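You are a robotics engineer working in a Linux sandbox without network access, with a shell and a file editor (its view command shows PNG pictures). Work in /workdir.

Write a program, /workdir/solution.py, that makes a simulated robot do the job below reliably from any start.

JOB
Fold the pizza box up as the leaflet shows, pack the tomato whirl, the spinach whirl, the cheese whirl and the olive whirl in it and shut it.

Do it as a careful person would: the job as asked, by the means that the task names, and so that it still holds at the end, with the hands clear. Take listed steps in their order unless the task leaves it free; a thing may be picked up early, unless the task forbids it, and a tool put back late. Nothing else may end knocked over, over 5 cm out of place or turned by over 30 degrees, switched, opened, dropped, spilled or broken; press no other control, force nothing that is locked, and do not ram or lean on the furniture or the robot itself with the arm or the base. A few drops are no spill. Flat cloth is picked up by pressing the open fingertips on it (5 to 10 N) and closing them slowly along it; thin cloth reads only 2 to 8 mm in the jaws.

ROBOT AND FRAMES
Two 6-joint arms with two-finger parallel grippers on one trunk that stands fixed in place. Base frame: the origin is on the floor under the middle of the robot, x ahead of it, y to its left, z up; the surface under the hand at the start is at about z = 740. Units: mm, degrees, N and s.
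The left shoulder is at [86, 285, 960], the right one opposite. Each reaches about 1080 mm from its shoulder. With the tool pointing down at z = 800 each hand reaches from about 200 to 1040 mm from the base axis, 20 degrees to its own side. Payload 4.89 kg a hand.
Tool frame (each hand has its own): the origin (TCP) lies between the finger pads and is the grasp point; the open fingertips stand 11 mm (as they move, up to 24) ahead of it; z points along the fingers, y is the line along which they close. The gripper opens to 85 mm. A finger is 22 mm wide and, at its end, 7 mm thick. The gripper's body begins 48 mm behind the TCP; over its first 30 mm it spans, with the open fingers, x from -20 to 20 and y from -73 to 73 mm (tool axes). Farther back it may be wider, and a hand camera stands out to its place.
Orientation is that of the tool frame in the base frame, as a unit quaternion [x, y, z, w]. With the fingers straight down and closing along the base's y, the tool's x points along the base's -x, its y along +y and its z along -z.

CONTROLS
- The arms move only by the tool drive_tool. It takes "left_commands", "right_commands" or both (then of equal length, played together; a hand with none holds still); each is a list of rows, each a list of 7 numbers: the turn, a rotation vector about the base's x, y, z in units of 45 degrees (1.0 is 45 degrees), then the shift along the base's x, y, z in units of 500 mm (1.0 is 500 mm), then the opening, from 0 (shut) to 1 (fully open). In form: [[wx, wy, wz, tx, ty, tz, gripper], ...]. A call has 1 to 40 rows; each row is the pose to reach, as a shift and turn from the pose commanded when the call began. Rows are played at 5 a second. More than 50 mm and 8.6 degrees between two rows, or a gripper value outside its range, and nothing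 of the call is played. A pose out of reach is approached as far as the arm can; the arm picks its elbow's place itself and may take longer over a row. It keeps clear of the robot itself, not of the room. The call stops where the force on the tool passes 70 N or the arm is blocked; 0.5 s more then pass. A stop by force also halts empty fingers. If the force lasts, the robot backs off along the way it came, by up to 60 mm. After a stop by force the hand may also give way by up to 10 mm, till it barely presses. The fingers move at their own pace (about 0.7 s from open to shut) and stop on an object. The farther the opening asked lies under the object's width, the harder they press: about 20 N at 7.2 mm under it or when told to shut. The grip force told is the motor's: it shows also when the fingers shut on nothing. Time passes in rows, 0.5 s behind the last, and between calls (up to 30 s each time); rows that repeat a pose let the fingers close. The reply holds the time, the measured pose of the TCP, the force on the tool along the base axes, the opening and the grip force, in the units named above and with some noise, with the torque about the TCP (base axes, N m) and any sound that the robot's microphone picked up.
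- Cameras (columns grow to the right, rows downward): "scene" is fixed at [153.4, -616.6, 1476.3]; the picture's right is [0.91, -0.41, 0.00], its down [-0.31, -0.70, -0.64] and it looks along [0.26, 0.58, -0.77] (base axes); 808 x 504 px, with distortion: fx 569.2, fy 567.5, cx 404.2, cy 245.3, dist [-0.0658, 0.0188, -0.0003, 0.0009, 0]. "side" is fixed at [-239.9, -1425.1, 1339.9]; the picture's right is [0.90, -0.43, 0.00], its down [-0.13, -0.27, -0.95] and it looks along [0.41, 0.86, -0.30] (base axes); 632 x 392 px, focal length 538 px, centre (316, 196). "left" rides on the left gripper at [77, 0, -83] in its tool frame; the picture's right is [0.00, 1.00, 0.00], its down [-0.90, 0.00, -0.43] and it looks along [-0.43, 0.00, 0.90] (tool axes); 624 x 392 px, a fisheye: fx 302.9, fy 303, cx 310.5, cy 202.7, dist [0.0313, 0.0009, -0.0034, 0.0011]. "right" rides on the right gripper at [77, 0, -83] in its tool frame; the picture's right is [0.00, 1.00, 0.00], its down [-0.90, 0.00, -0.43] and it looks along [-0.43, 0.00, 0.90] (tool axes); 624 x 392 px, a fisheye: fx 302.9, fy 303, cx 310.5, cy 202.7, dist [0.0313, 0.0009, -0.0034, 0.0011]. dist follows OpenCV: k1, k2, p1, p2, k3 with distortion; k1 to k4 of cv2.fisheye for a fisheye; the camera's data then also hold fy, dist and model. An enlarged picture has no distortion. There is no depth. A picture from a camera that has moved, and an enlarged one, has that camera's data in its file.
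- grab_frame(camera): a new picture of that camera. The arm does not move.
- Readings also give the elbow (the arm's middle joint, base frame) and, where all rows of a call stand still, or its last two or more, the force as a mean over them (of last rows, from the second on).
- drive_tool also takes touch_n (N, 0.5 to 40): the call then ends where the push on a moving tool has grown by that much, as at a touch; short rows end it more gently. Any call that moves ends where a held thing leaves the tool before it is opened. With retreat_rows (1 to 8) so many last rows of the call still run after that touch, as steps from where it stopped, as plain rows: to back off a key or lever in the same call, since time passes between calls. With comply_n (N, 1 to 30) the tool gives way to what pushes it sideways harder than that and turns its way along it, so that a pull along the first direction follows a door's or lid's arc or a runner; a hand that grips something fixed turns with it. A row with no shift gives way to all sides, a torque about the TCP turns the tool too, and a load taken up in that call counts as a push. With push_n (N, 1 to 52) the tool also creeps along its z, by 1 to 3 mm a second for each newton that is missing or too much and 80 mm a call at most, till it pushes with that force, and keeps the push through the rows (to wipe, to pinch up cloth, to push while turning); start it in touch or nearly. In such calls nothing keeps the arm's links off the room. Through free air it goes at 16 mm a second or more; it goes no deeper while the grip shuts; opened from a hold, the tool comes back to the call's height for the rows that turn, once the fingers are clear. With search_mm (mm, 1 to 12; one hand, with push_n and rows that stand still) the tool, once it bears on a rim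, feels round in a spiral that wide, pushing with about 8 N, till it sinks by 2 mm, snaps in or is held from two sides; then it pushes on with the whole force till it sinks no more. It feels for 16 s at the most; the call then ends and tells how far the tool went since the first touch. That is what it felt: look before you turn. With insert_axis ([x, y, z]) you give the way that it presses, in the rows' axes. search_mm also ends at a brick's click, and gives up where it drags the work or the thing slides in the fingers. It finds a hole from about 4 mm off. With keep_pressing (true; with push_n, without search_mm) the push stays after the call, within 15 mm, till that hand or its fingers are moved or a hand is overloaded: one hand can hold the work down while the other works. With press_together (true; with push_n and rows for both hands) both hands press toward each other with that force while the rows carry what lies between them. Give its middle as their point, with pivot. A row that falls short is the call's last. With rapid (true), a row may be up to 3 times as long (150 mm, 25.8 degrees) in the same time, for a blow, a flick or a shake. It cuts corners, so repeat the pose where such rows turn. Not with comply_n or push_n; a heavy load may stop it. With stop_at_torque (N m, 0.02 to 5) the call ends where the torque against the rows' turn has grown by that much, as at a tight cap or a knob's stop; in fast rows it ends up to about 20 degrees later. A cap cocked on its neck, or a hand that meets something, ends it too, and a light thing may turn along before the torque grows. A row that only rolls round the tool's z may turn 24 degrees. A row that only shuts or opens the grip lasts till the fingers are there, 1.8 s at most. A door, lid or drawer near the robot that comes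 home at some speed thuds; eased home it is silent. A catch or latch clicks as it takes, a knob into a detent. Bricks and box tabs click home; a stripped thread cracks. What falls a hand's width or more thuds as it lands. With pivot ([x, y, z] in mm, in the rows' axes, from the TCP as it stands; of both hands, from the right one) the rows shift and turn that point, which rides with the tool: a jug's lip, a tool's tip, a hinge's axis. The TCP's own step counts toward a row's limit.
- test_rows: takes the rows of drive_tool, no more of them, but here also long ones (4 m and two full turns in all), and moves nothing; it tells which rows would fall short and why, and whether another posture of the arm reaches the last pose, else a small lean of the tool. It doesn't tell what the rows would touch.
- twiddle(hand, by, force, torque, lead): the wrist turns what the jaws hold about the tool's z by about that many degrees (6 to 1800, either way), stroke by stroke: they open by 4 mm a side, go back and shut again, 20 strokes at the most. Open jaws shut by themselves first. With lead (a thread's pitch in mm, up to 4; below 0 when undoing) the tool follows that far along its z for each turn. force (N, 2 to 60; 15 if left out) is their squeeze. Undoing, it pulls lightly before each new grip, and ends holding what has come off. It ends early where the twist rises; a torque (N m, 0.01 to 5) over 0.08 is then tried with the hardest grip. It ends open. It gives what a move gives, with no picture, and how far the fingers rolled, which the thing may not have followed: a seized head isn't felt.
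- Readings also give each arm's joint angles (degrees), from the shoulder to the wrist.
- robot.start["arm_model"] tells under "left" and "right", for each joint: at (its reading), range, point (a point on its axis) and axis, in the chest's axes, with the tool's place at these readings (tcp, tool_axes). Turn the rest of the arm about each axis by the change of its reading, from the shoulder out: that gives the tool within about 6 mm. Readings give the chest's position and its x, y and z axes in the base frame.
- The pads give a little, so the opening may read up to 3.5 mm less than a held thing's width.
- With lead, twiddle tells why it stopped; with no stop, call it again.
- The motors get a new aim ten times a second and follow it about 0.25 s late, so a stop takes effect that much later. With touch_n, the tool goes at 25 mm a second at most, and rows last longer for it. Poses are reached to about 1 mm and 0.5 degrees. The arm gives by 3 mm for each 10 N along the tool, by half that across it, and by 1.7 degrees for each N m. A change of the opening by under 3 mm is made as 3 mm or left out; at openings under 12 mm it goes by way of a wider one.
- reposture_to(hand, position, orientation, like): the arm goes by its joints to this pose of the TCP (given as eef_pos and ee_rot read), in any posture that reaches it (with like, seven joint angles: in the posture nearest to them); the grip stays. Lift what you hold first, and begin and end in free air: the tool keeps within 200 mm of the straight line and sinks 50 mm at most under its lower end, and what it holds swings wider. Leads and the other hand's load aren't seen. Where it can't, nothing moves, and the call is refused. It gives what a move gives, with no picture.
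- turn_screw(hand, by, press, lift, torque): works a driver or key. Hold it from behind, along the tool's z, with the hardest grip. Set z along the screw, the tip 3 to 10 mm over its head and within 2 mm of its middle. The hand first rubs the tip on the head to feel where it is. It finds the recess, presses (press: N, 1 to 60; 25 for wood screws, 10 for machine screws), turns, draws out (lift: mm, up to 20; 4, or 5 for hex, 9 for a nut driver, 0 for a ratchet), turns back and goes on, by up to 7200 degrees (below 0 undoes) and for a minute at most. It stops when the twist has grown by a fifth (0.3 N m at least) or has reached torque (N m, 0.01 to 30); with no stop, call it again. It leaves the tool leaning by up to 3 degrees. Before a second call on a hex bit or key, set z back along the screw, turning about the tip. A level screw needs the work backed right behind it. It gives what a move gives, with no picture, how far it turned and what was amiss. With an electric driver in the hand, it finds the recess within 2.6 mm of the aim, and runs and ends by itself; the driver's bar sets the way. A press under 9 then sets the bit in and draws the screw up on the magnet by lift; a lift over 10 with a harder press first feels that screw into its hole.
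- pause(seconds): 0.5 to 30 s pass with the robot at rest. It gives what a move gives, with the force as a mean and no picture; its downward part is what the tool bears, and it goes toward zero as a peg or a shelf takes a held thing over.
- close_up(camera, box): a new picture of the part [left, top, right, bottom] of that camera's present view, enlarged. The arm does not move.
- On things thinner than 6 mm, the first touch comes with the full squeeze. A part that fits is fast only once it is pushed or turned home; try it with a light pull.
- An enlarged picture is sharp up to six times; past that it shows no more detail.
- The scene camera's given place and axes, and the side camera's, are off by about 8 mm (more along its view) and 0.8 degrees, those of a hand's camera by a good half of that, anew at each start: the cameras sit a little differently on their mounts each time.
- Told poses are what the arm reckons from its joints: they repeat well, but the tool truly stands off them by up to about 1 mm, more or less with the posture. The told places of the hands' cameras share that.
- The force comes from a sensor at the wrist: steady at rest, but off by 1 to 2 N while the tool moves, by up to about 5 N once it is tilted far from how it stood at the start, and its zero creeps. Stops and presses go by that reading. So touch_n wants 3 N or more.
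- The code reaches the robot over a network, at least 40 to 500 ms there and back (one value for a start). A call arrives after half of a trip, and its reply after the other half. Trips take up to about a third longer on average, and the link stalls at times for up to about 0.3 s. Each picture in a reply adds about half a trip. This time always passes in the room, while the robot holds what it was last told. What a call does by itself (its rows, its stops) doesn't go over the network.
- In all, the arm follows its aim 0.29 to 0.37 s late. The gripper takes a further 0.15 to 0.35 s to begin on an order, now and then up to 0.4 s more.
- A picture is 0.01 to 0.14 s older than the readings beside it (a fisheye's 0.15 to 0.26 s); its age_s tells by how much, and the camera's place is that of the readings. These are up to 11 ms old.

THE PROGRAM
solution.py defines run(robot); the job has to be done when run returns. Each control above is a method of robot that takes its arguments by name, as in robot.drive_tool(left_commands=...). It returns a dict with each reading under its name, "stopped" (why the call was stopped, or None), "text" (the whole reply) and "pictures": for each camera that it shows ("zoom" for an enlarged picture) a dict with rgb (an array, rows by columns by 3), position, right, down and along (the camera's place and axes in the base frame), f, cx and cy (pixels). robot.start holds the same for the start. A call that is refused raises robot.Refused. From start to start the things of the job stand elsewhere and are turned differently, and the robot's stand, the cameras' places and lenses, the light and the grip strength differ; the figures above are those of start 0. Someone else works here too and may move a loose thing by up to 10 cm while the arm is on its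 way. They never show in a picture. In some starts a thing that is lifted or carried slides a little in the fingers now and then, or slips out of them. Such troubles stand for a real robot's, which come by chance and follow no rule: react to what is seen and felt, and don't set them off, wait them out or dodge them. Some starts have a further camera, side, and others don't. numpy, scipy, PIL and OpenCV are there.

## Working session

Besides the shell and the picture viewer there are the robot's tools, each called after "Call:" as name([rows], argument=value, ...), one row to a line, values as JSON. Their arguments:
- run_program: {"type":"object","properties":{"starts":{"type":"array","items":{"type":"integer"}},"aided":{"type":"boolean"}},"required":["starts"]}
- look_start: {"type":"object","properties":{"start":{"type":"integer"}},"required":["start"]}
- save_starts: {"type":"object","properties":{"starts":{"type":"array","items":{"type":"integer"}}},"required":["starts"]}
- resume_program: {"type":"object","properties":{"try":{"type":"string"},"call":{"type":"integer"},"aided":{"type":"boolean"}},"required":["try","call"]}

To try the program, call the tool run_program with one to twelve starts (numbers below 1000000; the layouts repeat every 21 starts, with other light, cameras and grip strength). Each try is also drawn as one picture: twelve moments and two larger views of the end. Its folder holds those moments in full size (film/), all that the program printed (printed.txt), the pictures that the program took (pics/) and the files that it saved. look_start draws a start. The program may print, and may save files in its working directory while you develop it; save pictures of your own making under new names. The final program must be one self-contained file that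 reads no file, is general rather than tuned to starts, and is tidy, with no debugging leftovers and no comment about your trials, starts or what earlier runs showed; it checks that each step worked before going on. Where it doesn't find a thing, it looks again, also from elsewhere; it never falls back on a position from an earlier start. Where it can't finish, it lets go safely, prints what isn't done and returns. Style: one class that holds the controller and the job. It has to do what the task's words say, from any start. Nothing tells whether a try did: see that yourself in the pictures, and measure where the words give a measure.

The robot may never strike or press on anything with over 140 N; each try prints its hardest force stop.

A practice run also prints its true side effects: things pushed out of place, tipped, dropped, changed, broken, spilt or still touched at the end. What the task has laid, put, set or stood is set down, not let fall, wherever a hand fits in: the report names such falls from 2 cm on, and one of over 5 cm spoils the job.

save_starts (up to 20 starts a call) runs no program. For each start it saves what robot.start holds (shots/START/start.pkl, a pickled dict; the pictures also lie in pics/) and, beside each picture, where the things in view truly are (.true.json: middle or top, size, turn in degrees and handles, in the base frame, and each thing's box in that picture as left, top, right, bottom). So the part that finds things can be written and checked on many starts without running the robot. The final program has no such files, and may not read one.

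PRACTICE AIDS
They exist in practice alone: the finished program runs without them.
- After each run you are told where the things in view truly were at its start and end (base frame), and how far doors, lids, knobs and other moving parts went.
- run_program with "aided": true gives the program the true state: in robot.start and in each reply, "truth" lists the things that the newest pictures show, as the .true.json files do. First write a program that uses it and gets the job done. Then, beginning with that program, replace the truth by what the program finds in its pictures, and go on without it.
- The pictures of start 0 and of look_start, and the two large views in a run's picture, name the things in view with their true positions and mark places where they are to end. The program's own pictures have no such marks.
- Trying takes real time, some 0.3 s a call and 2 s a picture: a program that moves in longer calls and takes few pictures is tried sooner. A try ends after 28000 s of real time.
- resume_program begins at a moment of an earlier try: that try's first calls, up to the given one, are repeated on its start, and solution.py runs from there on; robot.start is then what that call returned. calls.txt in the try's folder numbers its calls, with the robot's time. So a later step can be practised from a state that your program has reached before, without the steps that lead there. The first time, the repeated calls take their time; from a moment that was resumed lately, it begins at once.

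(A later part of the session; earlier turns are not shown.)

```bash
cd /workdir; ls; wc -l src/*
```

```text
__pycache__
build.sh
dev
last.sh
m.png
m_leaf.png
m_scene0.png
m_scene1.png
mk.sh
pics
r_a.png
r_b.png
r_c.png
runs
shots
solution.py
src
start0
  159 src/a_head.py
  127 src/b_class.py
  100 src/c_plan.py
  150 src/d_vision.py
   61 src/d_wfind.py
  211 src/e_steps.py
  198 src/f_job.py
   88 src/z_dev.py
 1094 total
```

```bash
cd /workdir; cat src/a_head.py src/b_class.py src/c_plan.py
```

```text
"""Folds the pizza box as its leaflet shows, packs the four whirls and shuts the lid.

Lengths are in mm, angles in degrees, forces in N. The box frame has its origin on the table under the
middle of the box's floor: Y runs to the front wall, X to the side far from the robot, Z up.
"""
from collections import namedtuple
from functools import partial
from itertools import product

import cv2
import numpy as np
from scipy.ndimage import map_coordinates
from scipy.spatial.transform import Rotation


def vec(*values):
    return np.array(values, float)


def sin(angle):
    return np.sin(np.radians(angle))


def cos(angle):
    return np.cos(np.radians(angle))


def length(v):
    return np.linalg.norm(v, axis=-1)


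def unit(v):
    return v / (length(v)[..., None] + 1e-9)


def dot(a, b):
    return np.sum(a * b, axis=-1)


def turn(axis, angle=1):
    return cv2.Rodrigues(np.radians(angle) * axis)[0]


def turn_between(start, end):
    return np.degrees(Rotation.from_matrix(end @ start.T).as_rotvec())


def mirrored(half):
    return half + [(-x, y) for x, y in reversed(half)]


def padded(items, count):
    return items + items[-1:] * (count - len(items))


def shortfall(room, wanted):
    return np.maximum(0, wanted - room) ** 2 / wanted


X, Y, Z = np.eye(3)
TABLE = 740.0

# The blank, lying flat: each panel's parent, its direction from the crease, the crease's distance and its outline.
CARD = 3.0
SIDE, FRONT, BACK, EAR, WING, LID, FLAP = 81.5, 86.5, 86.5, 83.2, 77.2, 134.4, 297.7
Panel = namedtuple('Panel', 'parent outward crease outline')
PANELS = {
    'floor': Panel(None, Y, -BACK, mirrored([(SIDE, FRONT), (SIDE, -BACK)])),
    'front wall': Panel('floor', Y, FRONT, mirrored([(81, FRONT), (81, 134.5)])),
    'wall top': Panel('front wall', Y, 134.5, mirrored([(79, 134.5), (79, 141.4)])),
    'inner wall': Panel('wall top', Y, 141.4, mirrored([(78.5, 141.4), (76, 186), (60, 186), (58, 189), (30, 189),
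                                                        (28, 186)])),
    'back wall': Panel('floor', -Y, BACK, mirrored([(81, -BACK), (81, -LID)])),
    'lid': Panel('back wall', -Y, LID, mirrored([(WING, -LID), (WING, -FLAP)])),
    'flap': Panel('lid', -Y, FLAP, mirrored([(71.5, -FLAP), (60, -337)])),
}
FLANKS = {'far': 1, 'near': -1}
PANELS.update({
    f'{flank} {name}': Panel(parent, outward, crease, [(sign * x, y) for x, y in outline])
    for flank, sign in FLANKS.items() for name, parent, outward, crease, outline in (
        ('side', 'floor', sign * X, SIDE, [(SIDE, EAR), (129.7, EAR), (129.7, -EAR), (SIDE, -EAR)]),
        ('front ear', f'{flank} side', Y, EAR, [(85, EAR), (85, 141.6), (118, 141.6), (127.6, 121), (127.6, EAR)]),
        ('back ear', f'{flank} side', -Y, EAR, [(85, -EAR), (85, -138.3), (118, -138.3), (127.6, -118), (127.6, -EAR)]),
        ('wing', 'lid', sign * X, WING, [(WING, -141), (92.5, -148), (109.5, -170), (116.7, -185), (116.7, -275),
                                         (WING, -290.5)]))})
FLAT = dict.fromkeys(PANELS, 0.)
PLACE = ('x', 'y', 'yaw')

# The whirls, in packing order: how strongly each one's spiral shows in red, green and blue, and its place in the box.
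SPIRALS = {'tomato': vec(.29, .61, .73), 'spinach': vec(.59, .43, .68), 'cheese': vec(.3, .38, .87), 'olive': vec(.55, .58, .6)}
SPOTS = dict(zip(SPIRALS, (vec(33, -35, 0), vec(-33, -35, 0), vec(33, 31, 0), vec(-33, 31, 0))))

# The arms and their grippers; gripper points are in tool axes, from the TCP, and balls are (x, y, z, radius).
HANDS = ('left', 'right')
OTHER = {'left': 'right', 'right': 'left'}
END = {'left': 1, 'right': -1}
ARM_BASE = {hand: vec(60, 420 * END[hand], 960) for hand in HANDS}
UPPER_ARM, FOREARM, WRIST_OFFSET, WRIST_LINK, TOOL_LENGTH = 425, 392, 134, 100, 242
JOINT_GIVE = vec(.22, .41, .1, 2.2, 2., 8.) * 1e-6
TIP = 23.9 * Z
HEEL, TOE = TIP + 11 * X, TIP - 11 * X
FINGER_CORNERS = np.array([TIP + (a * x, b * y, -back) for x, y, back in ((11, 5.5, 0), (11, 5.5, 24), (7, 12, 7), (7, 12, 24))
                           for a in (1, -1) for b in (1, -1)])
FINGER_BALLS = np.array([(0, 3, 12, 12), (0, 4, -4, 13), (0, 9, -20, 15), (0, 18, -36, 16)], float)
HAND_BALLS = np.array([(0, 42, -62, 21), (0, -42, -62, 21), (0, 0, -62, 28), (80, 0, -95, 28), (45, 0, -112, 20)]
                      + [(0, 0, z, 42) for z in (-105, -145, -185, -225, -262)], float)
PARKED = {hand: vec(420, 330 * END[hand], TABLE + 270) for hand in HANDS}
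HOLDING_FORCE = 44 * Z
CARD_TINT = 0.42

Posture = namedtuple('Posture', 'slack pivots hinges')
View = namedtuple('View', 'camera data rgb tint card seen')

# A way point: the tool's point `at` goes to `point`, where the tool is to feel `force`, by `step` mm a row.
Way = namedtuple('Way', 'point axes at grip force step', defaults=(TIP, 0., 0 * Z, 40.))
# A move: way points for each hand that moves, and a pause after them.
Move = namedtuple('Move', 'left right pause', defaults=((), (), 0))
# A plan: the hand that holds the blank down and where, and the moves.
Plan = namedtuple('Plan', 'holder hold moves')
# A step: what makes its plan, the choices for that (the better first), the angles that it leaves and those that must hold.
Step = namedtuple('Step', 'name planner choices leaves limits', defaults=({}, {}))


class Trouble(Exception):
    """A step did not go as planned."""


def tool(azimuth, lean_x=0, lean_y=0):
    """Tool axes: pointing down, the camera toward the azimuth, the wrist leaning toward X and toward Y."""
    return turn(Y, lean_x) @ turn(X, -lean_y) @ turn(Z, azimuth - 180) @ np.diag([-1., 1, -1])


def leading(axes, direction):
    """The corner or edge of the shut fingers' tip that lies farthest in a direction."""
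    ahead = FINGER_CORNERS[:4] @ axes.T @ direction
    return FINGER_CORNERS[:4][ahead > ahead.max() - .3].mean(0)


def panel_frame(name, angles):
    """The turn and shift that take a panel from the flat blank to its place in the box frame."""
    if name is None:
        return np.eye(3), 0 * Z
    panel = PANELS[name]
    axes, shift = panel_frame(panel.parent, angles)
    crease = panel.outward * panel.crease + CARD / 2 * Z
    fold = turn(np.cross(panel.outward, Z), angles.get(name, 0))
    return axes @ fold, shift + axes @ (crease - fold @ crease)


def on_panel(name, point, angles):
    """Where a point of the flat blank goes with its panel, and how the panel is turned."""
    axes, shift = panel_frame(name, angles)
    return axes @ point + shift, axes


def raised(way, height, step=40.):
    return way._replace(point=way.point + height * Z, force=0 * Z, step=step)


class PizzaBoxPacker:
    def __init__(self, robot):
        self.robot = robot
        self.reading = robot.start
        self.aimed = {hand: self.pose(hand) for hand in HANDS}
        self.stands = {hand: Way(*self.pose(hand), 0 * Z, min(85., self.reading[hand + '_opening'])) for hand in HANDS}
        self.holder = self.hold = None
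        self.state = dict.fromkeys(['x', 'y', 'yaw', 'blur', *PANELS, *product((*HANDS, 'scene'), range(6))], 0.)
        self.grey = {}
        self.rim, self.rim_panel = self.sample_rims()
        self.whirls = {}
        self.table_edge = None

    # ---------------------------------------------------------------- the arms

    def call(self, control, **arguments):
        reply = getattr(self.robot, control)(**arguments)
        if 'left_eef_pos' in reply:
            self.reading = reply
        return reply

    def pose(self, hand):
        return vec(*self.reading[hand + '_eef_pos']), Rotation.from_quat(self.reading[hand + '_ee_rot']).as_matrix()

    def force(self, hand):
        return vec(*self.reading[hand + '_wrist_force'])

    @staticmethod
    def posture(hand, tcp, axes):
        """The elbow-up posture for tool poses: how far it is from the arm's limits, and its joints' places and axes."""
        base, side, along = ARM_BASE[hand], END[hand], axes[..., 2]
        wrist = tcp - TOOL_LENGTH * along
        dx, dy = wrist[..., 0] - base[0], wrist[..., 1] - base[1]
        heading = np.arctan2(dy, dx) + side * np.arcsin(np.minimum(1, WRIST_OFFSET / np.hypot(dx, dy)))
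        ahead = np.stack([np.cos(heading), np.sin(heading), 0 * heading], -1)
        across = np.cross(Z, ahead)
        link = unit(np.cross(along, across))
        knuckle = wrist - WRIST_LINK * link
        out, up = dot(knuckle - base, ahead), knuckle[..., 2] - base[2]
        span = np.hypot(out, up)
        roll = np.degrees(np.arccos(np.clip(-dot(axes[..., 0], link), -1, 1)))
        slack = np.minimum(np.minimum(UPPER_ARM + FOREARM - 10 - span, out - 120), 3 * (165 - roll))
        bend = np.clip((UPPER_ARM ** 2 + span ** 2 - FOREARM ** 2) / (2 * UPPER_ARM * span), -1, 1)
        lift = (np.arctan2(up, out) + np.arccos(bend))[..., None]
        elbow = base + UPPER_ARM * (np.cos(lift) * ahead + np.sin(lift) * Z)
        return Posture(slack, (base, base, elbow, knuckle, knuckle, wrist), (Z, across, across, across, link, along))

    def balls(self, hand, tcp, axes, opening):
        """Balls that cover the arm and, last, its gripper: their centres for each pose, and their radii."""
        _, (base, _, elbow, knuckle, _, wrist), (_, across, _, _, link, _) = self.posture(hand, tcp, axes)
        inward = -END[hand] * across
        limbs = ((base + 138 * inward, elbow + 138 * inward, 57, 6), (elbow + 7 * inward, knuckle - 127 * inward, 42, 9),
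                 (knuckle - 147 * inward, knuckle, 42, 4), (knuckle - 10 * link, wrist, 42, 3))
        arm = [(a + (b - a) * t, radius) for a, b, radius, count in limbs for t in np.linspace(0, 1, count)]
        finger = FINGER_BALLS + vec(0, opening * .56, -opening ** 2 / 560, 0)
        gripper = [(tcp + axes @ ball[:3], ball[3]) for ball in (*HAND_BALLS, *finger, *finger * vec(1, -1, 1, 1))]
        centres, radii = zip(*arm, *gripper)
        return np.stack(centres, -2), np.array(radii)

    def aim(self, hand, way):
        """The pose to command so that the arm, giving under the way point's force, stands at the way point."""
        tcp, along, force = way.point - way.axes @ way.at, way.axes[:, 2], way.force
        moment = np.cross(way.axes @ way.at, force)
        _, pivots, hinges = self.posture(hand, tcp, way.axes)
        levers = np.array([(*np.cross(hinge, tcp - pivot), *hinge) for pivot, hinge in zip(pivots, hinges)])
        give = (JOINT_GIVE * (levers @ (*force, *moment))) @ levers
        give += (*(.185 * force + .115 * along * (along @ force)), *(1.84e-5 * moment))
        return tcp - give[:3], turn(-np.degrees(give[3:])) @ way.axes

    def rows(self, move):
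        """Cuts a move into rows: for each hand that moves, the position, axes and opening to command."""
        ways = {hand: getattr(move, hand) for hand in HANDS if getattr(move, hand)}
        last, rows = self.aimed, {hand: [] for hand in ways}
        for index in range(max(map(len, ways.values()))):
            way = {hand: ways[hand][min(index, len(ways[hand]) - 1)] for hand in ways}
            goal = {hand: self.aim(hand, way[hand]) for hand in ways}
            shift = {hand: goal[hand][0] - last[hand][0] for hand in ways}
            swivel = {hand: turn_between(last[hand][1], goal[hand][1]) for hand in ways}
            count = int(np.ceil(max(max(length(shift[hand]) / way[hand].step, length(swivel[hand]) / 8, 1) for hand in ways)))
            for hand in ways:
                rows[hand] += [(last[hand][0] + t * shift[hand], turn(t * swivel[hand]) @ last[hand][1], way[hand].grip)
                               for t in np.arange(1, count + 1) / count]
            last = goal
        return rows

    def go(self, move):
        """Plays a move given in the base frame. A hand that holds the blank bears against the other's push."""
        if self.holder and getattr(move, self.holder):
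            self.holder = self.hold = None
        if self.holder:
            pushes = [way.force * (X + Y) for way in getattr(move, OTHER[self.holder])]
            move = move._replace(**{self.holder: [self.stands[self.holder]._replace(force=HOLDING_FORCE - .9 * push)
                                                  for push in pushes]})
        rows = self.rows(move)
        for first in range(0, len(next(iter(rows.values()))), 40):
            part = {hand: rows[hand][first:first + 40] for hand in rows}
            reply = self.call('drive_tool', **{hand + '_commands': [
                [*(turn_between(self.aimed[hand][1], axes) / 45).tolist(), *((tcp - self.aimed[hand][0]) / 500).tolist(),
                 float(grip / 85)] for tcp, axes, grip in part[hand]] for hand in part})
            short = [hand for hand in part if reply['stopped'] or f'{hand} hand out of reach' in reply['text']]
            for hand in part:
                self.aimed[hand] = self.pose(hand) if hand in short else part[hand][-1][:2]
                self.stands[hand] = Way(*self.pose(hand), 0 * Z, part[hand][-1][2])
            if short:
                self.holder = self.hold = None
                raise Trouble(reply['stopped'] or f'the {short[0]} arm fell short')
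        for hand in rows:
            self.stands[hand] = getattr(move, hand)[-1]
            if length(self.force(hand) - self.stands[hand].force) > 30:
                raise Trouble(f'the {hand} hand met something')
        if move.pause:
            self.call('pause', seconds=move.pause)

    def place(self):
        return vec(*(self.state[name] for name in PLACE))

    def box_frame(self, place=None):
        x, y, yaw = self.place() if place is None else place
        return turn(Z, yaw), vec(x, y, TABLE)

    def in_base(self, way, place=None):
        axes, origin = self.box_frame(place)
        return way._replace(point=origin + axes @ way.point, axes=axes @ way.axes, force=axes @ way.force)

    def play(self, move):
        """Plays a move given in the box frame."""
        self.go(move._replace(**{hand: list(map(self.in_base, getattr(move, hand))) for hand in HANDS}))

    # ---------------------------------------------------------------- reach and room

    @staticmethod
    def tracks(plan):
        """The TCP positions and axes of each hand in a plan, side by side, and its widest opening."""
        ways, done = {plan.holder: [plan.hold]} if plan.holder else {}, 1
        for move in plan.moves:
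            count = max(len(move.left), len(move.right))
            for hand in HANDS:
                added = list(getattr(move, hand))
                if added or hand in ways:
                    earlier = ways.get(hand) or added[:1]
                    ways[hand] = padded(padded(earlier, done) + added, done + count)
            done += count
        return {hand: (np.array([way.point - way.axes @ way.at for way in track]), np.array([way.axes for way in track]),
                       max(way.grip for way in track)) for hand, track in ways.items()}

    @staticmethod
    def placed(tracks, places):
        """Tracks in the base frame, with the box at each of the places (x, y, yaw)."""
        frames = Rotation.from_euler('z', places[:, 2:], degrees=True).as_matrix()[:, None]
        origins = np.column_stack([places[:, :2], np.full(len(places), TABLE)])[:, None]
        return {hand: (origins + (frames @ tcp[..., None])[..., 0], frames @ axes, opening)
                for hand, (tcp, axes, opening) in tracks.items()}

    @staticmethod
    def gap(centres, radii, other_centres, other_radii):
        """The least gap between two sets of balls, for each pose."""
        squares = (dot(centres, centres)[..., :, None] + dot(other_centres, other_centres)[..., None, :]
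                   - 2 * centres @ np.swapaxes(other_centres, -1, -2))
        return (np.sqrt(np.abs(squares)) - radii[:, None] - other_radii).min((-1, -2))

    def stretch(self, tracks):
        """For each pose, a cost for coming near an arm's limits."""
        return sum(shortfall(self.posture(hand, tcp, axes).slack, 30) for hand, (tcp, axes, _) in tracks.items())

    def crowding(self, tracks, points=None):
        """For each pose, a cost for the arms coming near each other or the points."""
        balls = [self.balls(hand, *track) for hand, track in tracks.items()]
        cost = 3 * shortfall(self.gap(*balls[0], *balls[1]), 20) if len(balls) == 2 else 0
        return cost if points is None else cost + sum(3 * shortfall(self.gap(*arm, points, 0), 20) for arm in balls)

    def variants(self, step, angles):
        """Every way of choosing for a step: the choices, their cost for not being the preferred ones, and the tracks."""
        for picks in product(*map(enumerate, step.choices.values())):
            ranks, values = zip(*picks)
            choices = dict(zip(step.choices, values))
            yield choices, 2 * sum(ranks), self.tracks(step.planner(angles, **choices))

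    def choose(self, step, places=None):
        """The choices with which a step has the most reach and room."""
        def cost(variant):
            tracks = self.placed(variant[2], np.array([self.place()]) if places is None else places)
            return variant[1] + self.stretch(tracks).max() + np.max(self.crowding(tracks))

        return min(self.variants(step, self.state), key=cost)[0]

    def travel(self, **goals):
        """Takes hands to their goals in the base frame, together or in turn, at the height that leaves the most room."""
        def over(way, height):
            return raised(way, max(0, TABLE + height - way.point[2]))

        def cost(route):
            poses, total = {hand: [(*self.aimed[hand], self.stands[hand].grip)] for hand in HANDS}, 0
            for move in route:
                rows = self.rows(move)
                count = max(map(len, rows.values()))
                poses = {hand: rows.get(hand) or poses[hand][-1:] * count for hand in HANDS}
                tracks = {hand: [np.array(part) for part in zip(*poses[hand])] for hand in HANDS}
                tracks = {hand: (tcp, axes, grips.max()) for hand, (tcp, axes, grips) in tracks.items()}
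                total += count + self.crowding(tracks).sum()
                moving = {hand: tracks[hand] for hand in rows}
                total += self.stretch(moving).sum() + sum(self.crowding({hand: moving[hand]}, box).sum() for hand in moving)
            return total

        box = self.rim_points(self.state)[1, ::2]
        orders = [[goals]] + ([[[hand], [OTHER[hand]]] for hand in HANDS] if len(goals) == 2 else [])
        routes = [[Move(**{hand: [over(self.stands[hand], height), over(goals[hand], height), goals[hand]] for hand in group})
                   for group in order] for height in (90, 150, 220, 290) for order in orders]
        for move in min(routes, key=cost):
            self.go(move)

    def lookout(self, hand, target, height, swivel=0):
        """A pose from which a hand's camera sees a place on the table, leaning back as far as its reach asks."""
        home = unit((ARM_BASE[hand] - target) * (X + Y))
        for lean in (0, 10, 20, 30):
            axes = turn(np.cross(Z, home), lean) @ tool(np.degrees(np.arctan2(home[1], home[0])) + swivel)
            tip = target + height / cos(lean) * -axes[:, 2] + 20 * axes[:, 0]
            if self.posture(hand, tip - axes @ TIP, axes).slack > 25:
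                break
        return Way(tip, axes)

    def box_lookout(self, hand, hold=None, above=90, swivel=0):
        """The lookout over a hand's own end of the box, clear of the other hand's hold."""
        axes, origin = self.box_frame()
        rim = (self.rim_points(self.state)[1] - origin) @ axes
        along = max(70 if hand == 'left' else 170, END[hand] * hold.point[1] + 140 if hold else 0)
        top = max(50, rim[END[hand] * rim[:, 1] > along - 150, 2].max())
        return self.lookout(hand, origin + END[hand] * along * axes[:, 1], top + above, swivel)
```

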